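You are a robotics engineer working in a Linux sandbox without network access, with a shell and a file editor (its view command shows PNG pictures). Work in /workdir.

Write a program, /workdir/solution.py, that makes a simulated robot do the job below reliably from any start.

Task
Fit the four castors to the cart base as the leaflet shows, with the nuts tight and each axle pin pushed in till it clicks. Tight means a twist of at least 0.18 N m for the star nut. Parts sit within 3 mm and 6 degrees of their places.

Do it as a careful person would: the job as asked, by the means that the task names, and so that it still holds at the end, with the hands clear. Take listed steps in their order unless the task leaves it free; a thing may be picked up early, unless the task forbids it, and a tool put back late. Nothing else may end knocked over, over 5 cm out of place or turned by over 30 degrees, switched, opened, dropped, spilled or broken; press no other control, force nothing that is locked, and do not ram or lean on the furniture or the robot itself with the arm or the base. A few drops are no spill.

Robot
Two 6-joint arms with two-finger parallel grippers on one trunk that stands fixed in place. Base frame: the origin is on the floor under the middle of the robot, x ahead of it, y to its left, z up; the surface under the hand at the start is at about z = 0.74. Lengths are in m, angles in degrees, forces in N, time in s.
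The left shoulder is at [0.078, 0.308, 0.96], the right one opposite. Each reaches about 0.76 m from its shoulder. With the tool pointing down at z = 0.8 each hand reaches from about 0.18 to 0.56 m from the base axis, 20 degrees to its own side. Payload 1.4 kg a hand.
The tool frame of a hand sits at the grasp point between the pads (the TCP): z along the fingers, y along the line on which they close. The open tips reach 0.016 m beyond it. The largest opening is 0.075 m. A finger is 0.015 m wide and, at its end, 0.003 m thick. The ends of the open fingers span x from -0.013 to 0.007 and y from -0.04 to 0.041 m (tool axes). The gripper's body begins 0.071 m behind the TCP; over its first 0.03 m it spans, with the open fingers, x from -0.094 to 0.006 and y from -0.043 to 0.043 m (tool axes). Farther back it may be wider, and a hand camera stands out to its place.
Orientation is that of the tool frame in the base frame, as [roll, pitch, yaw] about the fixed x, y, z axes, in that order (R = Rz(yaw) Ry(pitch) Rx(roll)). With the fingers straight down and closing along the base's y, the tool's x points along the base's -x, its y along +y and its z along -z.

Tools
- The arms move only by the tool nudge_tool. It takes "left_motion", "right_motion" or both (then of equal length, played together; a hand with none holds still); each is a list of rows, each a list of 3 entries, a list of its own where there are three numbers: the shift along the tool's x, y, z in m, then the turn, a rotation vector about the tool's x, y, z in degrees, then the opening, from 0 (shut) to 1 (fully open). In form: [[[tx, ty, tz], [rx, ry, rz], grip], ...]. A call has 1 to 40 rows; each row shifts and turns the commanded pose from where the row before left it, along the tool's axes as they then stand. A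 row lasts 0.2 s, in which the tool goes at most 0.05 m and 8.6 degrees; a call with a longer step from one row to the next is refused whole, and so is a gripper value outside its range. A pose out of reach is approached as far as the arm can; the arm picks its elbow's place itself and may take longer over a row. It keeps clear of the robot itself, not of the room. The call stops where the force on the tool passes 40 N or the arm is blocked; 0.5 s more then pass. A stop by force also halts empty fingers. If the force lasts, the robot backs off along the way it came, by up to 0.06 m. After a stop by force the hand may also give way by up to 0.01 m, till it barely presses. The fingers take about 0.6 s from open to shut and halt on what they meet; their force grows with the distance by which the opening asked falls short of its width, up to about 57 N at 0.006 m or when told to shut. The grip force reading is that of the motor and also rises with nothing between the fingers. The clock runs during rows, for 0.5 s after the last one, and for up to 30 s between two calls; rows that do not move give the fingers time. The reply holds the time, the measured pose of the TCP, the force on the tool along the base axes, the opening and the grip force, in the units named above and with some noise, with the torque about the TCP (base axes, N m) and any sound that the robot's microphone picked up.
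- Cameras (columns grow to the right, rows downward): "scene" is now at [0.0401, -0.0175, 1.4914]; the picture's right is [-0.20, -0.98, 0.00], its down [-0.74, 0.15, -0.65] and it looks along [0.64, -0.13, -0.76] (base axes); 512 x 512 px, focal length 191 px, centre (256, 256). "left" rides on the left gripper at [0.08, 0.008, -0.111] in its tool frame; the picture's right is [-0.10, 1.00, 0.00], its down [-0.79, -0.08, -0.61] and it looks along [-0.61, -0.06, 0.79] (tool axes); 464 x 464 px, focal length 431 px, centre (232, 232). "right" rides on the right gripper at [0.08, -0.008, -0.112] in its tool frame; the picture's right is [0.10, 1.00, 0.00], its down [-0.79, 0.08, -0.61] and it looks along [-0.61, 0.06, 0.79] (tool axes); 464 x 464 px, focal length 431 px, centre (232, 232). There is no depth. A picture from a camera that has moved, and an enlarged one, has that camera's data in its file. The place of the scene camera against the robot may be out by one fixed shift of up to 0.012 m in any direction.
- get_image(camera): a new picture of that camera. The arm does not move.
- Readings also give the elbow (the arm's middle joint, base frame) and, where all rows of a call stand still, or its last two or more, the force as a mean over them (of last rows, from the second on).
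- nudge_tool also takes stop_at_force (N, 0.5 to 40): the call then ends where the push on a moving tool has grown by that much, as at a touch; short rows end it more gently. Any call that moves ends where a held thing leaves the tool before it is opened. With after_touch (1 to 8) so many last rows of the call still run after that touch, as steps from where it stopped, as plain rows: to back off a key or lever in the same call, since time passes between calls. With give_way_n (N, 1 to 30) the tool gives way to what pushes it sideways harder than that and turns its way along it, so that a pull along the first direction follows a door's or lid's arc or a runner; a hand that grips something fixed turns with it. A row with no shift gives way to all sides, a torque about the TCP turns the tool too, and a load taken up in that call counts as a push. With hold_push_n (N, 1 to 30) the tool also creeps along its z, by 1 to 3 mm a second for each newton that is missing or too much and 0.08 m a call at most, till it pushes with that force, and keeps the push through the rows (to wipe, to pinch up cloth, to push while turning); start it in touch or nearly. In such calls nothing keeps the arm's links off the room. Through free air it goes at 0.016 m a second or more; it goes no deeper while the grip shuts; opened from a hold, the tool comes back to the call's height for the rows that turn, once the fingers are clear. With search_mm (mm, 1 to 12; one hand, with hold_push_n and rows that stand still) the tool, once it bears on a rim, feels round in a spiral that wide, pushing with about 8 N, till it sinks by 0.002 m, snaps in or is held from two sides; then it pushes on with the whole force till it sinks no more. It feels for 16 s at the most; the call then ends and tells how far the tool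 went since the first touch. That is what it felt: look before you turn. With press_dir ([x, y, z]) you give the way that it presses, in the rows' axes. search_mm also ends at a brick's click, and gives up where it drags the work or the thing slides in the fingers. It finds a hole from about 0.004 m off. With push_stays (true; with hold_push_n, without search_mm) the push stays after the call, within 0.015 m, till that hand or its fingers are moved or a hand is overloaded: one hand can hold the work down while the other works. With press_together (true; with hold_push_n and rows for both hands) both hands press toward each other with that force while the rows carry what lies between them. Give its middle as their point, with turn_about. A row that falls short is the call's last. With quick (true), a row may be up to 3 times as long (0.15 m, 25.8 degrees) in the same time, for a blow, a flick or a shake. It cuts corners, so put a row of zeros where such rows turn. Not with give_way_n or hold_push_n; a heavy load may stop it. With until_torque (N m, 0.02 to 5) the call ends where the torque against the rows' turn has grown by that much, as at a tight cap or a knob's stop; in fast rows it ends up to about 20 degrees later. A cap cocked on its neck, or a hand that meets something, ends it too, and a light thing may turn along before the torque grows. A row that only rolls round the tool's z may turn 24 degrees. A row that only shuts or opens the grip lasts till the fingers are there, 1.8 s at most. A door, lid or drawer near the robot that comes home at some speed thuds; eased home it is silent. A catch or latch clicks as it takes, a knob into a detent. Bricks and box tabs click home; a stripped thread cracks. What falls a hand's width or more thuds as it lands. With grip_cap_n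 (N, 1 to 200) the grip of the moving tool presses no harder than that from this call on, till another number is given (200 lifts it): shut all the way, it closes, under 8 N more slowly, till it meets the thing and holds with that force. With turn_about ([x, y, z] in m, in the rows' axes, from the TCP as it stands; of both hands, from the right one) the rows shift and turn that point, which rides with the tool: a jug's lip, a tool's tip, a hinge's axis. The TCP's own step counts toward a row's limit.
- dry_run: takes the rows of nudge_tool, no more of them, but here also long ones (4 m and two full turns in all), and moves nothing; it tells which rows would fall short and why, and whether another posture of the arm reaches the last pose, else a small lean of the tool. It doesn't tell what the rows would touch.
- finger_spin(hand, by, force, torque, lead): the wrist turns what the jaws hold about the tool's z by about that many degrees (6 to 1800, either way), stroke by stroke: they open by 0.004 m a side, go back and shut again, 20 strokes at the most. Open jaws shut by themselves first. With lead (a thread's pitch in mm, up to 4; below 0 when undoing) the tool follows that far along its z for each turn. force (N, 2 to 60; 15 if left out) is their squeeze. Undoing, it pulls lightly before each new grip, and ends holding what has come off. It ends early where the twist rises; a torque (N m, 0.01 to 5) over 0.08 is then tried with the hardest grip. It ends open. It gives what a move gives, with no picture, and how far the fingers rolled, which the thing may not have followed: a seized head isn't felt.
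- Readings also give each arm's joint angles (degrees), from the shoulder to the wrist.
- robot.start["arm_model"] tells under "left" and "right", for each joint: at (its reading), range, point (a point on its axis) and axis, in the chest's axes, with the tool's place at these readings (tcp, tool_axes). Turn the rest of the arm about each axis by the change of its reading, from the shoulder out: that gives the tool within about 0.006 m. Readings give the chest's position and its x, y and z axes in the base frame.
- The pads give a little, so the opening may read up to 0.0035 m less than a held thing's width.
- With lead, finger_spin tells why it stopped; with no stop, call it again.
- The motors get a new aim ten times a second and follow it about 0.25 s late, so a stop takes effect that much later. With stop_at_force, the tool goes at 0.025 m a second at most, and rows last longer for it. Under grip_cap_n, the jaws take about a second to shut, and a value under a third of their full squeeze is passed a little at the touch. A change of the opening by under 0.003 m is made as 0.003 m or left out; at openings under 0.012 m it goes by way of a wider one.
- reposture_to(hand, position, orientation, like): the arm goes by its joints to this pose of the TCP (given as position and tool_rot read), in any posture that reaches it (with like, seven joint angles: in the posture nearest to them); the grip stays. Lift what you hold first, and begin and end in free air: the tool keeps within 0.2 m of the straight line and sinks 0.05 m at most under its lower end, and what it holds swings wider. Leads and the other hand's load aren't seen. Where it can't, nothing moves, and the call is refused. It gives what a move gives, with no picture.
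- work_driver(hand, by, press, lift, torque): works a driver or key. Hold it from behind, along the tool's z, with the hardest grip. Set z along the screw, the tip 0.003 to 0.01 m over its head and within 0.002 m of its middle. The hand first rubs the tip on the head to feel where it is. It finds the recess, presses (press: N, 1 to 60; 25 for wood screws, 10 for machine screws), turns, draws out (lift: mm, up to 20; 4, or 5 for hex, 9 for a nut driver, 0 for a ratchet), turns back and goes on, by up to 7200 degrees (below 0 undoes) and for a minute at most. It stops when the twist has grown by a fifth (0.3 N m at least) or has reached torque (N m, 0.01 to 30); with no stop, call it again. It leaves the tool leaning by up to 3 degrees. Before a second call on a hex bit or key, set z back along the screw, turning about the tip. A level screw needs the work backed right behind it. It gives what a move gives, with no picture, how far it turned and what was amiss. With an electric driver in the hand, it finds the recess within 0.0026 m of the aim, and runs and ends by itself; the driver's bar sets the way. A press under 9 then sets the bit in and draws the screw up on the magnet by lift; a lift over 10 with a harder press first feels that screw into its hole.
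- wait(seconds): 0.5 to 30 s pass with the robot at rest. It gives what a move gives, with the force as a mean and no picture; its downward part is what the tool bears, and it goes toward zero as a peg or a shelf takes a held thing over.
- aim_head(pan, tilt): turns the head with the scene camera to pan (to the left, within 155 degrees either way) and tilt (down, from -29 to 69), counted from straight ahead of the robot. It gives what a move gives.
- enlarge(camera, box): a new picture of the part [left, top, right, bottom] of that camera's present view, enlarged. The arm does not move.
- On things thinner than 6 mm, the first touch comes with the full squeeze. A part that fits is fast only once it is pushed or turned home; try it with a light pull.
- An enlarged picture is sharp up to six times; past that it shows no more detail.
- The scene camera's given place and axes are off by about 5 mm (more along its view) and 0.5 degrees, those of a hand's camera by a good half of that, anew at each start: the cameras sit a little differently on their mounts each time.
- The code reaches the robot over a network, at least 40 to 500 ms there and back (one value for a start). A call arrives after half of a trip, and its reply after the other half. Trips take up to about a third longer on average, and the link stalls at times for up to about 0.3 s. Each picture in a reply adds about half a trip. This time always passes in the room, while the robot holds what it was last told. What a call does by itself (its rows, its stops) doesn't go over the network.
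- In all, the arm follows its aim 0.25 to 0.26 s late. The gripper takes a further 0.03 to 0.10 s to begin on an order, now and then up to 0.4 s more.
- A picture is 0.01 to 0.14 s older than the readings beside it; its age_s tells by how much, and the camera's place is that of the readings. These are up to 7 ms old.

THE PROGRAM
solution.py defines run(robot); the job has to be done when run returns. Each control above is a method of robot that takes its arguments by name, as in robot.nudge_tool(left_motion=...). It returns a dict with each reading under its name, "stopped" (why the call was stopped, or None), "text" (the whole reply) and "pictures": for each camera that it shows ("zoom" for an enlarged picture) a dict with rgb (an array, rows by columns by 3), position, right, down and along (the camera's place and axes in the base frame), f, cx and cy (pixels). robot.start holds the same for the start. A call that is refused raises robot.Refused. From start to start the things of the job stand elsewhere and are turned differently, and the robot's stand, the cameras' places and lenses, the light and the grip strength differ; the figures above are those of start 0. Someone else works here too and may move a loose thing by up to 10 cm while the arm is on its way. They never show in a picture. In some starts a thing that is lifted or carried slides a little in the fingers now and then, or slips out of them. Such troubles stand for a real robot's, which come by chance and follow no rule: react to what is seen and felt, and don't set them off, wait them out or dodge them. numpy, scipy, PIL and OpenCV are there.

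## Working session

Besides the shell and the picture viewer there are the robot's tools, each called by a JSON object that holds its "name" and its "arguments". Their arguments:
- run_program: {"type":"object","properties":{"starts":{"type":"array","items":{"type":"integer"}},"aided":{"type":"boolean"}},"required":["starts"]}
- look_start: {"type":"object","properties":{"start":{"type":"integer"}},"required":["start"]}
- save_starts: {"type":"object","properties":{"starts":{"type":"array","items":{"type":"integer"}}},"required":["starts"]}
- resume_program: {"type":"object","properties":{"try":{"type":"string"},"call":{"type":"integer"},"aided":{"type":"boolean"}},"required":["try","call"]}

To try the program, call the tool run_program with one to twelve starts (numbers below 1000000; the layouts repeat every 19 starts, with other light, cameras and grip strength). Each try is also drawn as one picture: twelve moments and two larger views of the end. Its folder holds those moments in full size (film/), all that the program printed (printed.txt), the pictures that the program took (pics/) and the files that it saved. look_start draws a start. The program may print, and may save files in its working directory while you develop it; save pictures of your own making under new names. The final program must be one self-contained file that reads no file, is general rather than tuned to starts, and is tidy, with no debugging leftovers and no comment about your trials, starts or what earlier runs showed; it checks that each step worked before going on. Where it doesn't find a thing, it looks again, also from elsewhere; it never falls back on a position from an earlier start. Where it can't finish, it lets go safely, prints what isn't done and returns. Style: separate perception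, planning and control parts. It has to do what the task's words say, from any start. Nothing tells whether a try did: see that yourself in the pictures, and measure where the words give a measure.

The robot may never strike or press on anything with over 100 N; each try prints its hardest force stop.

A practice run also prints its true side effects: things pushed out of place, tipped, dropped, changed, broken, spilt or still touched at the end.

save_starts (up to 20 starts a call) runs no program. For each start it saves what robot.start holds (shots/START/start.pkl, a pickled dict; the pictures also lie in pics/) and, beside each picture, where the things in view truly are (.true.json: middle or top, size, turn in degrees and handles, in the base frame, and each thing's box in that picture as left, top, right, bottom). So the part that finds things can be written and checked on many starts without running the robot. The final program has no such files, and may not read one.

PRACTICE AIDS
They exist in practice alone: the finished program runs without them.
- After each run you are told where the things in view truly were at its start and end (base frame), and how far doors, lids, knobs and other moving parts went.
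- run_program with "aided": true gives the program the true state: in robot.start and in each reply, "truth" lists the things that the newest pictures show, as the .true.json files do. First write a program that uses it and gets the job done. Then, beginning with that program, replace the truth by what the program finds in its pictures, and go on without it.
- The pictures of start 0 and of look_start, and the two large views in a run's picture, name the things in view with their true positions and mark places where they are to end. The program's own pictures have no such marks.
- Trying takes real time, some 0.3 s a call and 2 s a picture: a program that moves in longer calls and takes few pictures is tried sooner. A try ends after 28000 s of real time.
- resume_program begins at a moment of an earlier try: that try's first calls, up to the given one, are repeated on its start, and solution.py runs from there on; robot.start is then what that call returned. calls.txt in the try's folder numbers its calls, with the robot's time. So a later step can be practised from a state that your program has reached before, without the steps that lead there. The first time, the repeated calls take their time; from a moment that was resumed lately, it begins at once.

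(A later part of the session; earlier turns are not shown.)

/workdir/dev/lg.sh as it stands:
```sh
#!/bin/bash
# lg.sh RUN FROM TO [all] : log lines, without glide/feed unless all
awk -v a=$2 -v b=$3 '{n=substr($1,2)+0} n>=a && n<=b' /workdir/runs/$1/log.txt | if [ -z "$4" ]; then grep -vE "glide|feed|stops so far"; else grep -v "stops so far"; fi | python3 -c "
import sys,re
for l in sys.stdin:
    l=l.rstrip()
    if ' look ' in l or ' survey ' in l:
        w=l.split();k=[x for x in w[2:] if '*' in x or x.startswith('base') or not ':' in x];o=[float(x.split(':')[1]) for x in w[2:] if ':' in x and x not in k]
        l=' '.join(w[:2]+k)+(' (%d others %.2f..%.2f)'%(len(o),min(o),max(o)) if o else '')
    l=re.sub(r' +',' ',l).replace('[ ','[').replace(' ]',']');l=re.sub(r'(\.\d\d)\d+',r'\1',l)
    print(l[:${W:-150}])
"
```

{"name": "run_program", "arguments": {"starts": [110,111,112,113,114,115,116,117,118,119,120,121], "aided": true}}

```text
start 110: the program ran to its end; ended at 2628 s after 1851 calls; force stops 0; side effects: none; picture: runs/023_start110/film.png
truly, at the start (base frame, m): cart base middle [0.545, -0.03, 0.773], turned -90.0 degrees; bumper pad middle [0.36, 0.363, 0.753], turned 172.0 degrees; castor fork middle [0.392, 0.21, 0.771], turned -90.0 degrees; castor wheel middle [0.392, -0.251, 0.776], turned -90.0 degrees; bumper pad middle [0.474, 0.348, 0.753], turned -90.0 degrees; castor fork middle [0.474, 0.21, 0.771], turned -90.0 degrees; castor wheel middle [0.474, -0.251, 0.776], turned -90.0 degrees; bumper pad middle [0.556, 0.348, 0.753], turned -90.0 degrees; castor fork middle [0.556, 0.21, 0.771], turned -90.0 degrees; castor wheel middle [0.556, -0.251, 0.776], turned -90.0 degrees; bumper pad middle [0.638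, 0.348, 0.753], turned -90.0 degrees; castor fork middle [0.638, 0.21, 0.771], turned -90.0 degrees; castor wheel middle [0.638, -0.251, 0.776], turned -90.0 degrees; star nut middle [0.4, -0.376, 0.757], turned -62.0 degrees; axle pin middle [0.397, -0.335, 0.763], turned -90.0 degrees; star nut middle [0.484, -0.376, 0.757], turned -143.0 degrees
truly, at the end (base frame, m): cart base middle [0.419, -0.028, 0.773], turned -89.0 degrees; bumper pad middle [0.499, -0.125, 0.779], turned 91.0 degrees; castor fork middle [0.499, -0.129, 0.805], turned 91.0 degrees; castor wheel middle [0.499, -0.154, 0.817], turned -89.0 degrees; bumper pad middle [0.496, 0.07, 0.779], turned 91.0 degrees; castor fork middle [0.495, 0.075, 0.805], turned -88.0 degrees; castor wheel middle [0.495, 0.1, 0.817], turned -88.0 degrees; bumper pad middle [0.343, -0.125, 0.779], turned 90.0 degrees; castor fork middle [0.343, -0.131, 0.805], turned 91.0 degrees; castor wheel middle [0.342, -0.156, 0.817], turned -89.0 degrees; bumper pad middle [0.34, 0.068, 0.779], turned 91.0 degrees; castor fork middle [0.34, 0.073, 0.805], turned -89.0 degrees; castor wheel middle [0.34, 0.098, 0.816], turned -89.0 degrees; star nut middle [0.498, -0.094, 0.795], turned -68.0 degrees; star nut middle [0.342, -0.096, 0.795], turned 30.0 degrees; star nut middle [0.496, 0.04, 0.795], turned -164.0 degrees
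FAILED the pin is no longer where it was
pad:++++ fork:++++ nut:++++ wheel:++++ pin:++-+ effort 122 1851 calls 5010 s

start 111: the program ran to its end; ended at 2097 s after 1093 calls; force stops 0; side effects: none; picture: runs/023_start111/film.png
truly, at the start (base frame, m): cart base middle [0.545, 0.02, 0.773], turned -90.0 degrees; bumper pad middle [0.392, 0.398, 0.753], turned -90.0 degrees; castor fork middle [0.392, 0.26, 0.771], turned -90.0 degrees; castor wheel middle [0.392, -0.201, 0.776], turned -90.0 degrees; bumper pad middle [0.474, 0.398, 0.753], turned -90.0 degrees; castor fork middle [0.474, 0.26, 0.771], turned -90.0 degrees; castor wheel middle [0.474, -0.201, 0.776], turned -90.0 degrees; bumper pad middle [0.556, 0.398, 0.753], turned -90.0 degrees; castor fork middle [0.556, 0.26, 0.771], turned -90.0 degrees; castor wheel middle [0.556, -0.201, 0.776], turned -90.0 degrees; bumper pad middle [0.662, 0.411, 0.753], turned -46.0 degrees; castor fork middle [0.638, 0.26, 0.771], turned -90.0 degrees; castor wheel middle [0.638, -0.201, 0.776], turned -90.0 degrees; star nut middle [0.41, -0.323, 0.757], turned 147.0 degrees; axle pin middle [0.397, -0.285, 0.763], turned -90.0 degrees; star nut middle [0.347, -0.454, 0.748], turned -106.0 degrees
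truly, at the end (base frame, m): cart base middle [0.427, 0.025, 0.773], turned -89.0 degrees; bumper pad middle [0.505, -0.07, 0.779], turned 91.0 degrees; castor fork middle [0.506, -0.077, 0.805], turned 90.0 degrees; castor wheel middle [0.392, -0.201, 0.776], turned -90.0 degrees; bumper pad middle [0.503, 0.123, 0.779], turned 90.0 degrees; castor fork middle [0.503, 0.129, 0.805], turned -90.0 degrees; castor wheel middle [0.474, -0.201, 0.776], turned -90.0 degrees; bumper pad middle [0.35, -0.072, 0.779], turned 90.0 degrees; castor fork middle [0.35, -0.078, 0.805], turned 90.0 degrees; castor wheel middle [0.556, -0.201, 0.776], turned -90.0 degrees; bumper pad middle [0.348, 0.121, 0.779], turned 91.0 degrees; castor fork middle [0.348, 0.126, 0.805], turned -89.0 degrees; castor wheel middle [0.638, -0.201, 0.776], turned -90.0 degrees; star nut middle [0.504, 0.093, 0.795], turned -148.0 degrees; axle pin middle [0.397, -0.286, 0.763], turned -88.0 degrees; star nut middle [0.505, -0.041, 0.795], turned 58.0 degrees
FAILED the nut is no longer where it was
pad:++++ fork:++++ nut:++-+ wheel:---- pin:---- effort 115 1093 calls 3670 s

start 112: the program ran to its end; ended at 3957 s after 2424 calls; force stops 0; side effects: cb pin1 on the floor; picture: runs/023_start112/film.png
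truly, at the start (base frame, m): cart base middle [0.545, -0.03, 0.773], turned -90.0 degrees; bumper pad middle [0.353, 0.356, 0.753], turned -70.0 degrees; castor fork middle [0.392, 0.21, 0.771], turned -90.0 degrees; castor wheel middle [0.392, -0.251, 0.776], turned -90.0 degrees; bumper pad middle [0.474, 0.348, 0.753], turned -90.0 degrees; castor fork middle [0.474, 0.21, 0.771], turned -90.0 degrees; castor wheel middle [0.474, -0.251, 0.776], turned -90.0 degrees; bumper pad middle [0.556, 0.348, 0.753], turned -90.0 degrees; castor fork middle [0.556, 0.21, 0.771], turned -90.0 degrees; castor wheel middle [0.556, -0.251, 0.776], turned -90.0 degrees; castor fork middle [0.638, 0.21, 0.771], turned -90.0 degrees; castor wheel middle [0.638, -0.251, 0.776], turned -90.0 degrees; star nut middle [0.357, -0.454, 0.757], turned -171.0 degrees; axle pin middle [0.397, -0.335, 0.763], turned -90.0 degrees; star nut middle [0.344, -0.296, 0.757], turned -117.0 degrees; star nut middle [0.516, -0.464, 0.757], turned 100.0 degrees
truly, at the end (base frame, m): cart base middle [0.42, -0.035, 0.773], turned -91.0 degrees; bumper pad middle [0.497, -0.134, 0.779], turned -91.0 degrees; castor fork middle [0.497, -0.138, 0.805], turned 89.0 degrees; castor wheel middle [0.496, -0.163, 0.817], turned -91.0 degrees; bumper pad middle [0.34, -0.131, 0.779], turned 90.0 degrees; castor fork middle [0.34, -0.136, 0.805], turned 90.0 degrees; castor wheel middle [0.34, -0.161, 0.817], turned -90.0 degrees; bumper pad middle [0.343, 0.063, 0.779], turned 89.0 degrees; castor fork middle [0.342, 0.068, 0.805], turned -91.0 degrees; castor wheel middle [0.343, 0.093, 0.816], turned -91.0 degrees; star nut middle [0.497, -0.103, 0.795], turned -173.0 degrees; star nut middle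 [0.341, -0.101, 0.795], turned -13.0 degrees; axle pin middle [0.347, -0.161, 0.818], turned 90.0 degrees; star nut middle [0.342, 0.033, 0.795], turned 11.0 degrees; castor kit board middle [0.515, -0.03, 0.753], turned -90.0 degrees
tion.py", line 2334, in call
    if s.n > CAP[0] or time.time() - s.t0 > CAP[1]: raise SystemError('cap')
                                                    ^^^^^^^^^^^^^^^^^^^^^^^^
SystemError: cap

pad:++++ fork:++++ nut:++++ wheel:++++ pin:-+-+ effort 174 2424 calls 7507 s

start 113: the program ran to its end; ended at 2749 s after 1982 calls; force stops 0; side effects: cb pin3 on the floor; picture: runs/023_start113/film.png
truly, at the start (base frame, m): cart base middle [0.544, 0.019, 0.773], turned -90.0 degrees; bumper pad middle [0.359, 0.408, 0.753], turned 172.0 degrees; castor fork middle [0.391, 0.259, 0.771], turned -90.0 degrees; castor wheel middle [0.392, -0.202, 0.776], turned -90.0 degrees; bumper pad middle [0.472, 0.397, 0.753], turned -90.0 degrees; castor fork middle [0.473, 0.259, 0.771], turned -90.0 degrees; castor wheel middle [0.474, -0.202, 0.776], turned -90.0 degrees; bumper pad middle [0.554, 0.397, 0.753], turned -90.0 degrees; castor fork middle [0.555, 0.259, 0.771], turned -90.0 degrees; castor wheel middle [0.556, -0.201, 0.776], turned -90.0 degrees; bumper pad middle [0.664, 0.414, 0.753], turned 50.0 degrees; castor fork middle [0.637, 0.259, 0.771], turned -90.0 degrees; castor wheel middle [0.638, -0.201, 0.776], turned -90.0 degrees; star nut middle [0.51, -0.404, 0.757], turned -6.0 degrees; axle pin middle [0.397, -0.286, 0.763], turned -90.0 degrees; star nut middle [0.331, -0.317, 0.751], turned 130.0 degrees
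truly, at the end (base frame, m): cart base middle [0.42, 0.024, 0.773], turned -88.0 degrees; bumper pad middle [0.502, -0.069, 0.779], turned 92.0 degrees; castor fork middle [0.502, -0.075, 0.805], turned 92.0 degrees; castor wheel middle [0.503, -0.1, 0.817], turned -88.0 degrees; bumper pad middle [0.495, 0.124, 0.779], turned 92.0 degrees; castor fork middle [0.493, 0.129, 0.805], turned -88.0 degrees; castor wheel middle [0.493, 0.154, 0.817], turned -88.0 degrees; bumper pad middle [0.346, -0.075, 0.779], turned 92.0 degrees; castor fork middle [0.346, -0.081, 0.805], turned 93.0 degrees; castor wheel middle [0.347, -0.106, 0.817], turned -87.0 degrees; bumper pad middle [0.338, 0.119, 0.779], turned 92.0 degrees; castor fork middle [0.338, 0.124, 0.805], turned -88.0 degrees; castor wheel middle [0.338, 0.149, 0.817], turned -88.0 degrees; star nut middle [0.495, 0.094, 0.795], turned 23.0 degrees; star nut middle [0.339, 0.088, 0.795], turned 161.0 degrees; star nut middle [0.5, -0.04, 0.795], turned -151.0 degrees
FAILED the pin is no longer where it was
pad:++++ fork:++++ nut:++++ wheel:++++ pin:++-+ effort 134 1982 calls 5177 s

start 114: the program ran to its end; ended at 3549 s after 2371 calls; force stops 0; side effects: cb nut3 is still touched; picture: runs/023_start114/film.png
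truly, at the start (base frame, m): cart base middle [0.545, -0.08, 0.773], turned -90.0 degrees; bumper pad middle [0.37, 0.287, 0.753], turned 104.0 degrees; castor fork middle [0.392, 0.16, 0.771], turned -90.0 degrees; castor wheel middle [0.392, -0.301, 0.776], turned -90.0 degrees; bumper pad middle [0.474, 0.298, 0.753], turned -90.0 degrees; castor fork middle [0.474, 0.16, 0.771], turned -90.0 degrees; castor wheel middle [0.474, -0.301, 0.776], turned -90.0 degrees; bumper pad middle [0.556, 0.298, 0.753], turned -90.0 degrees; castor fork middle [0.556, 0.16, 0.771], turned -90.0 degrees; castor wheel middle [0.556, -0.301, 0.776], turned -90.0 degrees; bumper pad middle [0.638, 0.298, 0.753], turned -90.0 degrees; castor fork middle [0.638, 0.16, 0.771], turned -90.0 degrees; castor wheel middle [0.638, -0.301, 0.776], turned -90.0 degrees; star nut middle [0.465, -0.471, 0.757], turned 172.0 degrees; axle pin middle [0.397, -0.385, 0.763], turned -90.0 degrees; star nut middle [0.539, -0.462, 0.757], turned 37.0 degrees
truly, at the end (base frame, m): cart base middle [0.429, -0.099, 0.773], turned -92.0 degrees; bumper pad middle [0.504, -0.197, 0.779], turned 89.0 degrees; castor fork middle [0.505, -0.203, 0.805], turned 90.0 degrees; castor wheel middle [0.393, -0.301, 0.776], turned -90.0 degrees; bumper pad middle [0.511, -0.004, 0.779], turned 89.0 degrees; castor fork middle [0.51, 0.001, 0.805], turned -92.0 degrees; castor wheel middle [0.475, -0.301, 0.776], turned -90.0 degrees; bumper pad middle [0.349, -0.193, 0.779], turned 88.0 degrees; castor fork middle [0.349, -0.199, 0.805], turned 88.0 degrees; castor wheel middle [0.557, -0.301, 0.776], turned -90.0 degrees; bumper pad middle [0.355, 0.0, 0.779], turned 88.0 degrees; castor fork middle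 [0.354, 0.006, 0.805], turned -92.0 degrees; castor wheel middle [0.384, -0.088, 0.802], turned 119.0 degrees; star nut middle [0.506, -0.168, 0.795], turned -17.0 degrees; axle pin middle [0.398, -0.385, 0.763], turned -88.0 degrees; star nut middle [0.509, -0.034, 0.795], turned -23.0 degrees
tion.py", line 2334, in call
    if s.n > CAP[0] or time.time() - s.t0 > CAP[1]: raise SystemError('cap')
                                                    ^^^^^^^^^^^^^^^^^^^^^^^^
SystemError: cap

pad:++++ fork:++++ nut:++-+ wheel:---- pin:---- effort 81 2371 calls 7522 s

start 115: the program ran to its end; ended at 3313 s after 1914 calls; force stops 0; side effects: cb pin3 on the floor; picture: runs/023_start115/film.png
truly, at the start (base frame, m): cart base middle [0.554, -0.107, 0.773], turned -90.0 degrees; bumper pad middle [0.374, 0.283, 0.753], turned 80.0 degrees; castor fork middle [0.392, 0.16, 0.771], turned -90.0 degrees; castor wheel middle [0.392, -0.301, 0.776], turned -90.0 degrees; bumper pad middle [0.474, 0.298, 0.753], turned -90.0 degrees; castor fork middle [0.474, 0.16, 0.771], turned -90.0 degrees; castor wheel middle [0.474, -0.301, 0.776], turned -90.0 degrees; bumper pad middle [0.556, 0.298, 0.753], turned -90.0 degrees; castor fork middle [0.556, 0.16, 0.771], turned -90.0 degrees; castor wheel middle [0.556, -0.301, 0.776], turned -90.0 degrees; bumper pad middle [0.638, 0.298, 0.753], turned -90.0 degrees; castor fork middle [0.638, 0.16, 0.771], turned -90.0 degrees; castor wheel middle [0.638, -0.301, 0.776], turned -90.0 degrees; star nut middle [0.375, -0.432, 0.757], turned -42.0 degrees; axle pin middle [0.397, -0.385, 0.763], turned -90.0 degrees; star nut middle [0.518, -0.456, 0.757], turned -34.0 degrees
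truly, at the end (base frame, m): cart base middle [0.42, -0.098, 0.773], turned -89.0 degrees; bumper pad middle [0.5, -0.193, 0.779], turned -89.0 degrees; castor fork middle [0.501, -0.198, 0.805], turned 91.0 degrees; castor wheel middle [0.5, -0.223, 0.817], turned -89.0 degrees; bumper pad middle [0.495, 0.001, 0.779], turned -89.0 degrees; castor fork middle [0.495, 0.005, 0.805], turned -89.0 degrees; castor wheel middle [0.496, 0.031, 0.817], turned -89.0 degrees; bumper pad middle [0.345, -0.195, 0.779], turned -89.0 degrees; castor fork middle [0.344, -0.201, 0.805], turned 91.0 degrees; castor wheel middle [0.344, -0.226, 0.817], turned -89.0 degrees; bumper pad middle [0.341, -0.003, 0.779], turned -89.0 degrees; castor fork middle [0.34, 0.003, 0.805], turned -89.0 degrees; castor wheel middle [0.34, 0.028, 0.816], turned -89.0 degrees; star nut middle [0.499, -0.163, 0.795], turned -13.0 degrees; star nut middle [0.343, -0.166, 0.795], turned 130.0 degrees; star nut middle [0.497, -0.029, 0.795], turned 85.0 degrees
FAILED the pin is no longer where it was
pad:++++ fork:++++ nut:++++ wheel:++++ pin:++-+ effort 151 1914 calls 5929 s

start 116: the program ran to its end; ended at 1990 s after 1069 calls; force stops 0; side effects: none; picture: runs/023_start116/film.png
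truly, at the start (base frame, m): cart base middle [0.554, 0.081, 0.773], turned 85.0 degrees; bumper pad middle [0.392, 0.448, 0.753], turned -90.0 degrees; castor fork middle [0.392, 0.31, 0.771], turned -90.0 degrees; castor wheel middle [0.392, -0.151, 0.776], turned -90.0 degrees; bumper pad middle [0.474, 0.448, 0.753], turned -90.0 degrees; castor fork middle [0.474, 0.31, 0.771], turned -90.0 degrees; castor wheel middle [0.474, -0.151, 0.776], turned -90.0 degrees; bumper pad middle [0.556, 0.448, 0.753], turned -90.0 degrees; castor fork middle [0.556, 0.31, 0.771], turned -90.0 degrees; castor wheel middle [0.556, -0.151, 0.776], turned -90.0 degrees; castor wheel middle [0.638, -0.151, 0.776], turned -90.0 degrees; star nut middle [0.434, -0.364, 0.757], turned 140.0 degrees; axle pin middle [0.397, -0.235, 0.763], turned -90.0 degrees; star nut middle [0.52, -0.401, 0.748], turned 77.0 degrees; axle pin middle [0.479, -0.235, 0.763], turned -90.0 degrees; star nut middle [0.365, -0.38, 0.749], turned 80.0 degrees
truly, at the end (base frame, m): cart base middle [0.409, 0.036, 0.773], turned 89.0 degrees; bumper pad middle [0.484, -0.063, 0.779], turned 89.0 degrees; castor fork middle [0.485, -0.068, 0.805], turned 89.0 degrees; castor wheel middle [0.392, -0.151, 0.776], turned -90.0 degrees; bumper pad middle [0.488, 0.131, 0.779], turned 89.0 degrees; castor fork middle [0.488, 0.137, 0.805], turned -91.0 degrees; castor wheel middle [0.474, -0.151, 0.776], turned -90.0 degrees; bumper pad middle [0.328, -0.059, 0.779], turned -91.0 degrees; castor fork middle [0.329, -0.064, 0.805], turned 89.0 degrees; castor wheel middle [0.556, -0.151, 0.776], turned -90.0 degrees; bumper pad middle [0.332, 0.135, 0.779], turned 89.0 degrees; castor fork middle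 [0.332, 0.139, 0.805], turned -91.0 degrees; castor wheel middle [0.638, -0.151, 0.776], turned -90.0 degrees; star nut middle [0.488, 0.101, 0.795], turned 166.0 degrees; axle pin middle [0.397, -0.236, 0.763], turned -88.0 degrees; star nut middle [0.329, -0.029, 0.795], turned -85.0 degrees
FAILED no nut can be got at
pad:++++ fork:++++ nut:++-+ wheel:---- pin:---- effort 99 1069 calls 3608 s

start 117: the program ran to its end; ended at 3884 s after 2114 calls; force stops 0; side effects: cb pin3 on the floor; picture: runs/023_start117/film.png
truly, at the start (base frame, m): cart base middle [0.543, -0.077, 0.773], turned -89.0 degrees; bumper pad middle [0.385, 0.299, 0.753], turned -89.0 degrees; castor fork middle [0.387, 0.161, 0.771], turned -89.0 degrees; castor wheel middle [0.394, -0.3, 0.776], turned -89.0 degrees; bumper pad middle [0.467, 0.3, 0.753], turned -89.0 degrees; castor fork middle [0.469, 0.162, 0.771], turned -89.0 degrees; castor wheel middle [0.476, -0.298, 0.776], turned -89.0 degrees; bumper pad middle [0.549, 0.301, 0.753], turned -89.0 degrees; castor fork middle [0.551, 0.163, 0.771], turned -89.0 degrees; castor wheel middle [0.558, -0.297, 0.776], turned -89.0 degrees; castor fork middle [0.633, 0.165, 0.771], turned -89.0 degrees; castor wheel middle [0.64, -0.296, 0.776], turned -89.0 degrees; star nut middle [0.556, -0.459, 0.757], turned 126.0 degrees; star nut middle [0.348, -0.307, 0.757], turned -46.0 degrees; axle pin middle [0.482, -0.383, 0.763], turned -89.0 degrees; star nut middle [0.494, -0.534, 0.748], turned 169.0 degrees
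truly, at the end (base frame, m): cart base middle [0.424, -0.093, 0.773], turned -91.0 degrees; bumper pad middle [0.5, -0.191, 0.779], turned -91.0 degrees; castor fork middle [0.502, -0.196, 0.805], turned 89.0 degrees; castor wheel middle [0.501, -0.221, 0.817], turned -91.0 degrees; bumper pad middle [0.503, 0.003, 0.779], turned 89.0 degrees; castor fork middle [0.503, 0.008, 0.805], turned -91.0 degrees; castor wheel middle [0.504, 0.033, 0.817], turned -91.0 degrees; bumper pad middle [0.344, -0.189, 0.779], turned 89.0 degrees; castor fork middle [0.345, -0.193, 0.805], turned 89.0 degrees; castor wheel middle [0.344, -0.218, 0.817], turned -91.0 degrees; bumper pad middle [0.347, 0.006, 0.779], turned 90.0 degrees; castor fork middle [0.347, 0.011, 0.805], turned -91.0 degrees; castor wheel middle [0.348, 0.036, 0.816], turned -91.0 degrees; star nut middle [0.346, -0.159, 0.795], turned 147.0 degrees; star nut middle [0.502, -0.161, 0.795], turned -65.0 degrees; star nut middle [0.503, -0.027, 0.795], turned -116.0 degrees
FAILED no pin can be got at
pad:++++ fork:++++ nut:++++ wheel:++++ pin:++-+ effort 177 2114 calls 7276 s

start 118: the program ran to its end; ended at 3505 s after 1916 calls; force stops 0; side effects: none; picture: runs/023_start118/film.png
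truly, at the start (base frame, m): cart base middle [0.545, -0.03, 0.773], turned -90.0 degrees; bumper pad middle [0.369, 0.346, 0.753], turned -150.0 degrees; castor fork middle [0.392, 0.21, 0.771], turned -90.0 degrees; castor wheel middle [0.392, -0.251, 0.776], turned -90.0 degrees; bumper pad middle [0.474, 0.348, 0.753], turned -90.0 degrees; castor fork middle [0.474, 0.21, 0.771], turned -90.0 degrees; castor wheel middle [0.474, -0.251, 0.776], turned -90.0 degrees; bumper pad middle [0.556, 0.348, 0.753], turned -90.0 degrees; castor fork middle [0.556, 0.21, 0.771], turned -90.0 degrees; castor wheel middle [0.556, -0.251, 0.776], turned -90.0 degrees; castor fork middle [0.638, 0.21, 0.771], turned -90.0 degrees; castor wheel middle [0.638, -0.251, 0.776], turned -90.0 degrees; star nut middle [0.349, -0.508, 0.748], turned 155.0 degrees; axle pin middle [0.397, -0.335, 0.763], turned -90.0 degrees; star nut middle [0.365, -0.44, 0.757], turned 155.0 degrees; star nut middle [0.464, -0.48, 0.749], turned -29.0 degrees
truly, at the end (base frame, m): cart base middle [0.422, -0.023, 0.773], turned -93.0 degrees; bumper pad middle [0.496, -0.124, 0.779], turned -93.0 degrees; castor fork middle [0.496, -0.129, 0.805], turned 87.0 degrees; castor wheel middle [0.494, -0.154, 0.817], turned -93.0 degrees; bumper pad middle [0.504, 0.07, 0.779], turned 87.0 degrees; castor fork middle [0.504, 0.076, 0.805], turned -93.0 degrees; castor wheel middle [0.506, 0.101, 0.817], turned -93.0 degrees; bumper pad middle [0.34, -0.116, 0.779], turned 88.0 degrees; castor fork middle [0.339, -0.121, 0.805], turned 87.0 degrees; castor wheel middle [0.338, -0.146, 0.817], turned -93.0 degrees; bumper pad middle [0.348, 0.078, 0.779], turned -93.0 degrees; castor fork middle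 [0.348, 0.083, 0.805], turned -93.0 degrees; castor wheel middle [0.351, 0.107, 0.817], turned -93.0 degrees; star nut middle [0.497, -0.094, 0.795], turned 134.0 degrees; star nut middle [0.503, 0.04, 0.795], turned -170.0 degrees; star nut middle [0.341, -0.087, 0.795], turned 111.0 degrees
FAILED the pin is no longer where it was
pad:++++ fork:++++ nut:++++ wheel:++++ pin:++-+ effort 152 1916 calls 6314 s

start 119: the program ran to its end; ended at 3789 s after 2400 calls; force stops 0; side effects: cb pin3 on the floor; picture: runs/023_start119/film.png
truly, at the start (base frame, m): cart base middle [0.545, -0.03, 0.773], turned -90.0 degrees; bumper pad middle [0.368, 0.331, 0.753], turned -9.0 degrees; castor fork middle [0.392, 0.21, 0.771], turned -90.0 degrees; castor wheel middle [0.392, -0.251, 0.776], turned -90.0 degrees; bumper pad middle [0.474, 0.348, 0.753], turned -90.0 degrees; castor fork middle [0.474, 0.21, 0.771], turned -90.0 degrees; castor wheel middle [0.474, -0.251, 0.776], turned -90.0 degrees; bumper pad middle [0.556, 0.348, 0.753], turned -90.0 degrees; castor fork middle [0.556, 0.21, 0.771], turned -90.0 degrees; castor wheel middle [0.556, -0.251, 0.776], turned -90.0 degrees; castor fork middle [0.638, 0.21, 0.771], turned -90.0 degrees; castor wheel middle [0.638, -0.251, 0.776], turned -90.0 degrees; star nut middle [0.429, -0.451, 0.757], turned -33.0 degrees; axle pin middle [0.397, -0.335, 0.763], turned -90.0 degrees; star nut middle [0.431, -0.51, 0.748], turned -137.0 degrees; star nut middle [0.519, -0.375, 0.757], turned 13.0 degrees
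truly, at the end (base frame, m): cart base middle [0.425, -0.018, 0.773], turned -91.0 degrees; bumper pad middle [0.5, -0.117, 0.779], turned 89.0 degrees; castor fork middle [0.501, -0.123, 0.805], turned 89.0 degrees; castor wheel middle [0.5, -0.148, 0.817], turned -91.0 degrees; bumper pad middle [0.504, 0.077, 0.779], turned -91.0 degrees; castor fork middle [0.504, 0.082, 0.805], turned -92.0 degrees; castor wheel middle [0.506, 0.107, 0.817], turned -92.0 degrees; bumper pad middle [0.344, -0.113, 0.779], turned -91.0 degrees; castor fork middle [0.344, -0.118, 0.805], turned 89.0 degrees; castor wheel middle [0.343, -0.143, 0.817], turned -91.0 degrees; bumper pad middle [0.348, 0.081, 0.779], turned -91.0 degrees; castor fork middle [0.348, 0.086, 0.805], turned -91.0 degrees; castor wheel middle [0.35, 0.111, 0.817], turned -91.0 degrees; star nut middle [0.504, 0.047, 0.795], turned 16.0 degrees; star nut middle [0.345, -0.084, 0.795], turned -167.0 degrees; star nut middle [0.348, 0.05, 0.795], turned -161.0 degrees
FAILED the pin is no longer where it was
pad:++++ fork:++++ nut:++++ wheel:++++ pin:++-+ effort 175 2400 calls 7322 s

start 120: the program ran to its end; ended at 3768 s after 2169 calls; force stops 0; side effects: cb pin3 on the floor; picture: runs/023_start120/film.png
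truly, at the start (base frame, m): cart base middle [0.545, -0.08, 0.773], turned -90.0 degrees; bumper pad middle [0.392, 0.298, 0.753], turned -90.0 degrees; castor fork middle [0.392, 0.16, 0.771], turned -90.0 degrees; castor wheel middle [0.392, -0.301, 0.776], turned -90.0 degrees; bumper pad middle [0.474, 0.298, 0.753], turned -90.0 degrees; castor fork middle [0.474, 0.16, 0.771], turned -90.0 degrees; castor wheel middle [0.474, -0.301, 0.776], turned -90.0 degrees; bumper pad middle [0.556, 0.298, 0.753], turned -90.0 degrees; castor fork middle [0.556, 0.16, 0.771], turned -90.0 degrees; castor wheel middle [0.556, -0.301, 0.776], turned -90.0 degrees; bumper pad middle [0.67, 0.305, 0.753], turned 94.0 degrees; castor fork middle [0.638, 0.16, 0.771], turned -90.0 degrees; castor wheel middle [0.638, -0.301, 0.776], turned -90.0 degrees; star nut middle [0.384, -0.428, 0.757], turned 66.0 degrees; axle pin middle [0.397, -0.385, 0.763], turned -90.0 degrees; star nut middle [0.455, -0.42, 0.757], turned 12.0 degrees
truly, at the end (base frame, m): cart base middle [0.43, -0.089, 0.773], turned -90.0 degrees; bumper pad middle [0.509, -0.187, 0.779], turned -90.0 degrees; castor fork middle [0.509, -0.191, 0.805], turned 90.0 degrees; castor wheel middle [0.508, -0.216, 0.817], turned -90.0 degrees; bumper pad middle [0.508, 0.009, 0.779], turned -90.0 degrees; castor fork middle [0.508, 0.013, 0.805], turned -90.0 degrees; castor wheel middle [0.508, 0.038, 0.817], turned -90.0 degrees; bumper pad middle [0.352, -0.185, 0.779], turned -90.0 degrees; castor fork middle [0.353, -0.191, 0.805], turned 90.0 degrees; castor wheel middle [0.352, -0.216, 0.817], turned -90.0 degrees; bumper pad middle [0.353, 0.008, 0.779], turned 90.0 degrees; castor fork middle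 [0.352, 0.014, 0.805], turned -90.0 degrees; castor wheel middle [0.352, 0.039, 0.816], turned -90.0 degrees; star nut middle [0.508, -0.156, 0.795], turned 76.0 degrees; star nut middle [0.352, -0.156, 0.795], turned 18.0 degrees; star nut middle [0.508, -0.022, 0.795], turned 5.0 degrees
FAILED the pin is no longer where it was
pad:++++ fork:++++ nut:++++ wheel:++++ pin:++-+ effort 153 2169 calls 6880 s

start 121: the program ran to its end; ended at 4062 s after 2532 calls; force stops 0; side effects: cb pin1 on the floor; picture: runs/023_start121/film.png
truly, at the start (base frame, m): cart base middle [0.55, 0.024, 0.773], turned -91.0 degrees; bumper pad middle [0.401, 0.404, 0.753], turned -91.0 degrees; castor fork middle [0.4, 0.266, 0.771], turned -91.0 degrees; castor wheel middle [0.394, -0.195, 0.776], turned -91.0 degrees; bumper pad middle [0.483, 0.403, 0.753], turned -91.0 degrees; castor fork middle [0.482, 0.265, 0.771], turned -91.0 degrees; castor wheel middle [0.476, -0.196, 0.776], turned -91.0 degrees; bumper pad middle [0.565, 0.402, 0.753], turned -91.0 degrees; castor fork middle [0.564, 0.264, 0.771], turned -91.0 degrees; castor wheel middle [0.558, -0.197, 0.776], turned -91.0 degrees; bumper pad middle [0.647, 0.401, 0.753], turned -91.0 degrees; castor fork middle [0.646, 0.263, 0.771], turned -91.0 degrees; castor wheel middle [0.64, -0.198, 0.776], turned -91.0 degrees; star nut middle [0.388, -0.459, 0.748], turned 170.0 degrees; axle pin middle [0.398, -0.279, 0.763], turned -91.0 degrees; star nut middle [0.338, -0.434, 0.748], turned -98.0 degrees
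truly, at the end (base frame, m): cart base middle [0.445, 0.015, 0.773], turned -90.0 degrees; bumper pad middle [0.524, -0.081, 0.779], turned -90.0 degrees; castor fork middle [0.524, -0.087, 0.805], turned 90.0 degrees; castor wheel middle [0.525, -0.112, 0.816], turned -90.0 degrees; bumper pad middle [0.523, 0.112, 0.779], turned 90.0 degrees; castor fork middle [0.522, 0.118, 0.805], turned -90.0 degrees; castor wheel middle [0.522, 0.143, 0.817], turned -90.0 degrees; bumper pad middle [0.368, -0.081, 0.779], turned 90.0 degrees; castor fork middle [0.368, -0.088, 0.805], turned 90.0 degrees; castor wheel middle [0.369, -0.112, 0.817], turned -90.0 degrees; bumper pad middle [0.367, 0.112, 0.779], turned 90.0 degrees; castor fork middle [0.366, 0.116, 0.805], turned -88.0 degrees; castor wheel middle [0.366, 0.141, 0.817], turned -89.0 degrees; star nut middle [0.522, 0.082, 0.795], turned -147.0 degrees; star nut middle [0.523, -0.052, 0.795], turned 81.0 degrees; star nut middle [0.367, -0.052, 0.795], turned 3.0 degrees
FAILED the pin is no longer where it was
pad:++++ fork:++++ nut:++++ wheel:++++ pin:+-+- effort 207 2532 calls 7459 s
```

```bash
cd /workdir; for s in 110 113 115; do echo "== $s"; n=$(grep -a "===== pin" runs/023_start$s/log.txt | head -1 | tr -d '[' | cut -d']' -f1); W=125 dev/lg.sh 023_start$s $n 9999 | grep -vE " look | push |adopt|hover|survey|HEARD None \['heard" | head -48; done
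```

```text
== 110
[1321] ===== pin (1, -1) [0.51 -0.16]
[1321] pick pin [0.39 -0.34 0.76] (1, -1) start 0.0 total 6.6 right grip 3 10 378
[1332] gripped pin gap 12.3 short 0.1
[1334] held pin 0.61 gap 12.3 vs grip [-0.01 0.03 0.01 0.17 -1.17 0.95]
[1334] drop pin 6.6 379 [0.51 -0.42]
[1348] pick pin [0.51 -0.43 0.75] (1, -1) start 0.3 total 0.6 right grip 12 20 0
[1360] gripped pin gap 12.3 short 2.9
[1362] held pin 0.61 gap 12.3 vs grip [-0.85 0. 2.28 -0.01 -0.84 -0.03]
[1362] drop pin 0.1 0 [0.52 -0.16]
[1364] slid pin 0.53 -> 0.67 [-0.46 0.19 0.88 0.53 0.3 1.02]
[1374] gate pin aim 0.5 [-29.17 2.4 0.16] 0.5 true-belief [-0.5 0.1 0.8]
[1383] entered pin left 18.9 [-28.87 0.35 6.2] 1.2 true-belief [-1.2 0.1 0.9]
[1396] gate pin aim 1.8 [-29.25 1.02 3.07] 0.2 true-belief [-0.7 -0.3 0.9]
[1405] entered pin left 20.4 [-30.38 -0.25 10.25] 1.4 true-belief [-0.8 -0.5 1.9]
[1418] gate pin aim -1.0 [-29.61 1. -0.77] 0.2 true-belief [-1.1 -0.4 1.8]
[1429] entered pin left 11.6 [-21.57 -0.44 -0.79] 1.1 true-belief [-1.1 0.1 0.9]
[1442] gate pin aim 0.5 [-28.87 2.21 0.65] 0.5 true-belief [-0.7 0.2 1.4]
[1451] entered pin left 21.6 [-31.57 -0.09 12.08] 2.1 true-belief [-0.4 -0. 1.2]
[1464] gate pin aim 3.0 [-30.3 1.02 3.75] 0.2 true-belief [-0.1 0.1 1.2]
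[1474] entered pin left 18.8 [-28.76 1.5 13.19] 2.0 true-belief [-0.6 -0.4 1.]
[1487] gate pin aim -2.4 [-29.16 -0.68 -0.86] 0.2 true-belief [-1. 0.3 1.9]
[1499] entered pin left 7.8 [-17.85 -0.36 -1.02] 1.2 true-belief [-0.5 -0.8 1.1]
[1502] placed pin 0.76 [-16.86 -0.24 -2.04] 1.5
[1514] squeezed gap 44.9 True
[1516] ===== pin (1, 1) [0.48 0.09]
[1516] pick pin [0.48 -0.35 0.76] (1, 1) start 0.2 total 1.1 right grip 4 20 0
[1528] gripped pin gap 12.3 short 0.5
[1530] held pin 0.71 gap 12.3 vs grip [-0.55 0.04 0.26 -0.17 -2.31 -0.47]
[1530] drop pin 0.9 0 [0.47 0.09]
[1543] gate pin aim 0.5 [-30.84 0.82 0.28] 0.1 true-belief [48.9 -255.1 -0.3]
[1555] entered pin left 6.8 [-16.81 -0.82 1.92] 1.7 true-belief [34.9 -253.4 -1.7]
[1558] placed pin 0.68 [-18.45 -0.53 0.31] 1.5
[1571] squeezed gap 44.9 True
[1573] ===== pin (-1, -1) [0.36 -0.16]
[1573] pick pin [0.56 -0.35 0.76] (-1, -1) start 0.0 total 6.1 right grip 3 10 187
[1586] gripped pin gap 12.3 short 0.4
[1588] held pin 0.66 gap 12.3 vs grip [0.44 0.05 0.26 0.11 -1.14 0.63]
[1588] drop pin 6.1 187 [0.38 -0.42]
[1604] pick pin [0.38 -0.43 0.75] (-1, -1) start 0.0 total 0.1 right grip 11 10 0
[1616] gripped pin gap 12.3 short 0.7
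[1618] held pin 0.54 gap 12.3 vs grip [0.74 0.09 0.34 0.1 -0.64 0.57]
[1618] drop pin 0.0 0 [0.37 -0.16]
[1630] gate pin aim 0.5 [-29.82 0.12 1.89] 0.2 true-belief [127. 2.2 -1.7]
[1643] entered pin left 2.1 [-12.08 -0.14 -0.56] 1.1 true-belief [144.9 2. 0.8]
[1646] placed pin 0.78 [-12.08 -0.24 -0.67] 0.8
[1658] squeezed gap 45.1 True
[1660] ===== pin (-1, 1) [0.33 0.09]
[1660] pick pin [0.64 -0.35 0.76] (-1, 1) start 0.3 total 1.1 right grip 5 30 0
== 113
[1503] ===== pin (1, -1) [0.51 -0.11]
[1503] pick pin [0.39 -0.29 0.76] (1, -1) start 0.0 total 7.2 right grip 3 10 47
[1514] gripped pin gap 12.3 short 0.2
[1516] held pin 0.60 gap 12.3 vs grip [1.15 0.08 -0.23 0.22 -1.56 1.27]
[1516] drop pin 7.2 47 [0.37 0.02]
[1530] pick pin [0.38 0.02 0.78] (1, -1) start 0.3 total 1.1 right grip 12 20 0
[1542] gripped pin gap 12.1 short 1.4
[1544] held pin 0.49 gap 12.1 vs grip [-0.64 0.01 -0.79 0.06 0.92 0.17]
[1544] drop pin 0.6 0 [0.52 -0.11]
[1546] slid pin 0.50 -> 0.59 [-0.1 0.04 -0.7 -0.71 4.03 -0.69]
[1556] gate pin aim 0.5 [-29.9 0.35 0.51] 0.1 true-belief [1.5 1.8 -0.4]
[1568] entered pin left 6.2 [-16.2 0.47 2.17] 1.1 true-belief [1.2 1.1 -0.9]
[1571] placed pin 0.80 [-15.28 0.98 0.8] 0.7
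[1583] squeezed gap 44.9 True
[1585] ===== pin (1, 1) [0.48 0.15]
[1585] pick pin [0.47 -0.3 0.76] (1, 1) start 0.3 total 1.1 right grip 5 30 0
[1597] gripped pin gap 12.3 short -0.1
[1599] held pin 0.60 gap 12.3 vs grip [-1.25 0.06 0.21 0.31 -1.99 0.53]
[1599] drop pin 0.4 0 [0.47 0.15]
[1612] gate pin aim 0.5 [-30.88 -0.94 -0.35] 0.2 true-belief [55.1 -252.9 0.2]
[1624] entered pin left 9.4 [-19.39 -0.07 0.54] 1.1 true-belief [43.6 -254. -0.5]
[1627] placed pin 0.13 [-19.39 -0.07 0.54] 1.1
[1640] squeezed gap 60.1 False
[1654] squeezed gap 44.9 True
[1656] ===== pin (-1, -1) [0.35 -0.11]
[1656] pick pin [0.55 -0.3 0.76] (-1, -1) start 0.0 total 6.1 right grip 3 10 212
[1669] gripped pin gap 15.6 short -0.0
[1671] TROUBLE the fingers did not get hold of the pin
[1671] pick pin [0.55 -0.3 0.76] (-1, -1) start 0.2 total 6.6 right grip 4 20 271
[1683] gripped pin gap 12.3 short 1.6
[1685] held pin 0.65 gap 12.3 vs grip [0.37 0.18 0.77 0.14 -2.78 0.39]
[1685] drop pin 6.2 271 [0.43 -0.38]
[1701] pick pin [0.43 -0.38 0.75] (-1, -1) start 1.1 total 1.1 right grip 11 10 0
[1713] gripped pin gap 12.3 short 1.6
[1715] held pin 0.68 gap 12.3 vs grip [1.11 0.04 1.78 -0.08 4.69 -0.44]
[1715] drop pin 0.0 0 [0.36 -0.11]
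[1727] gate pin aim 0.5 [-28.45 -0.45 -0.03] 0.4 true-belief [128. 5. 0.2]
[1736] entered pin left 16.3 [-26.27 -0.84 2.6] 1.2 true-belief [130.1 4.7 -2.3]
[1749] gate pin aim 1.8 [-29.17 -0.61 2.61] 0.2 true-belief [127.3 4.9 -2.4]
[1761] entered pin left 7.2 [-17.23 -0.27 2.55] 1.5 true-belief [139.2 5.4 -2.2]
[1764] placed pin 0.69 [-17.26 0.05 2.16] 1.3
[1776] squeezed gap 44.9 True
[1778] ===== pin (-1, 1) [0.32 0.14]
[1778] pick pin [0.63 -0.3 0.76] (-1, 1) start 0.3 total 1.1 right grip 5 30 0
[1790] gripped pin gap 15.6 short -1.8
[1792] TROUBLE the fingers did not get hold of the pin
[1792] pick pin [0.63 -0.3 0.76] (-1, 1) start 0.8 total 1.7 right grip 4 20 0
[1804] gripped pin gap 12.3 short 2.1
== 115
[1322] ===== pin (1, -1) [0.51 -0.23]
[1322] pick pin [0.39 -0.4 0.76] (1, -1) start 0.0 total 6.6 right grip 3 10 391
[1333] gripped pin gap 13.2 short 0.3
[1335] held pin 0.58 gap 12.5 vs grip [-0.02 0.02 0.34 0.17 -0.16 0.96]
[1335] drop pin 6.6 104 [0.42 -0.17]
[1349] pick pin [0.41 -0.16 0.78] (1, -1) start 0.3 total 1.0 right grip 12 20 0
[1361] gripped pin gap 12.5 short -0.9
[1363] held pin 0.67 gap 12.5 vs grip [-1.45 0.09 -1.07 0.02 0.93 0.06]
[1363] drop pin 0.5 0 [0.52 -0.24]
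[1376] gate pin aim 0.5 [-30.02 -0.27 0.02] 0.4 true-belief [-0.3 1.6 1.]
[1386] entered pin left 15.9 [-25.89 -0.35 0.48] 1.5 true-belief [-0.2 1.5 0.7]
[1399] gate pin aim 1.8 [-29.98 0.09 2.31] 0.3 true-belief [-0.3 0.9 0.7]
[1408] entered pin left 17.9 [-27.9 -1.18 8.5] 1.2 true-belief [-0.2 0.6 0.7]
[1421] gate pin aim -1.0 [-28.82 0.56 -1.56] 0.1 true-belief [-0.1 1.4 0.6]
[1432] entered pin left 10.4 [-20.42 -0.16 -0.22] 0.8 true-belief [0.2 0.6 0.3]
[1435] placed pin 0.02 [-20.42 -0.16 -0.22] 0.8
[1447] squeezed gap 31.7 False
[1450] TROUBLE the pin does not sit in its place
[1456] pick pin [0.55 -0.23 0.76] (1, -1) start 0.2 total 0.3 right grip 12 20 0
[1458] pick pin [0.58 -0.23 0.76] (1, -1) start 0.3 total 6.8 right grip 3 10 391
[1467] gripped pin gap 29.5 short 10.3
[1469] TROUBLE the fingers did not get hold of the pin
[1469] pick pin [0.57 -0.23 0.76] (1, -1) start 0.2 total 7.0 right grip 4 20 22
[1471] pick pin [0.57 -0.23 0.76] (1, -1) start 0.2 total 7.1 right grip 4 20 22
[1483] gripped pin gap 12.5 short 2.0
[1485] held pin 0.52 gap 12.5 vs grip [1.01 0. -0.28 -0. -0. -0.]
[1485] drop pin 6.7 22 [0.42 -0.1]
[1501] pick pin [0.42 -0.11 0.78] (1, -1) start 0.4 total 0.6 right grip 12 20 0
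[1513] gripped pin gap 12.5 short 1.8
[1515] held pin 0.48 gap 12.5 vs grip [-0.56 -0.03 -0.31 0.3 1.25 0.81]
[1515] drop pin 0.5 0 [0.53 -0.23]
[1527] gate pin aim 0.5 [-29.21 -0.49 0.39] 0.4 true-belief [2.5 1.3 0.6]
[1539] entered pin left 3.2 [-13.22 0.06 0.03] 1.1 true-belief [1.3 0.8 0.1]
[1542] placed pin 0.77 [-13.52 -0.38 0.17] 0.9
[1554] squeezed gap 45.1 True
[1556] ===== pin (1, 1) [0.49 0.02]
[1556] pick pin [0.48 -0.4 0.76] (1, 1) start 0.4 total 0.8 right grip 5 30 0
[1568] gripped pin gap 13.0 short -1.0
[1570] held pin 0.70 gap 12.5 vs grip [-1.94 -0.01 -0.87 0.54 0.05 0.94]
[1570] drop pin 0.1 0 [0.48 0.02]
[1583] gate pin aim 0.5 [-29.46 -0.57 -0.84] 0.2 true-belief [-0.8 0.1 -1.3]
[1592] slid pin 0.42 -> 0.63 [-0.79 0.14 0.98 -0.59 -1.8 -1.13]
[1592] entered pin left 16.4 [-26.41 -0.84 -3.84] 1.9 true-belief [-1.8 -0.9 -0.4]
[1595] slid pin 0.50 -> 0.62 [-0.36 0.02 0.65 0.23 1.82 0.52]
[1605] gate pin aim 1.8 [-30.07 0.2 1.42] 0.2 true-belief [-3.1 -0.6 0.5]
[1618] entered pin left 3.4 [-13.35 -0.15 0.49] 1.1 true-belief [-2.8 -0.1 0.6]
[1621] placed pin 0.72 [-14.95 0.36 -1.49] 0.7
[1635] squeezed gap 45.1 True
```

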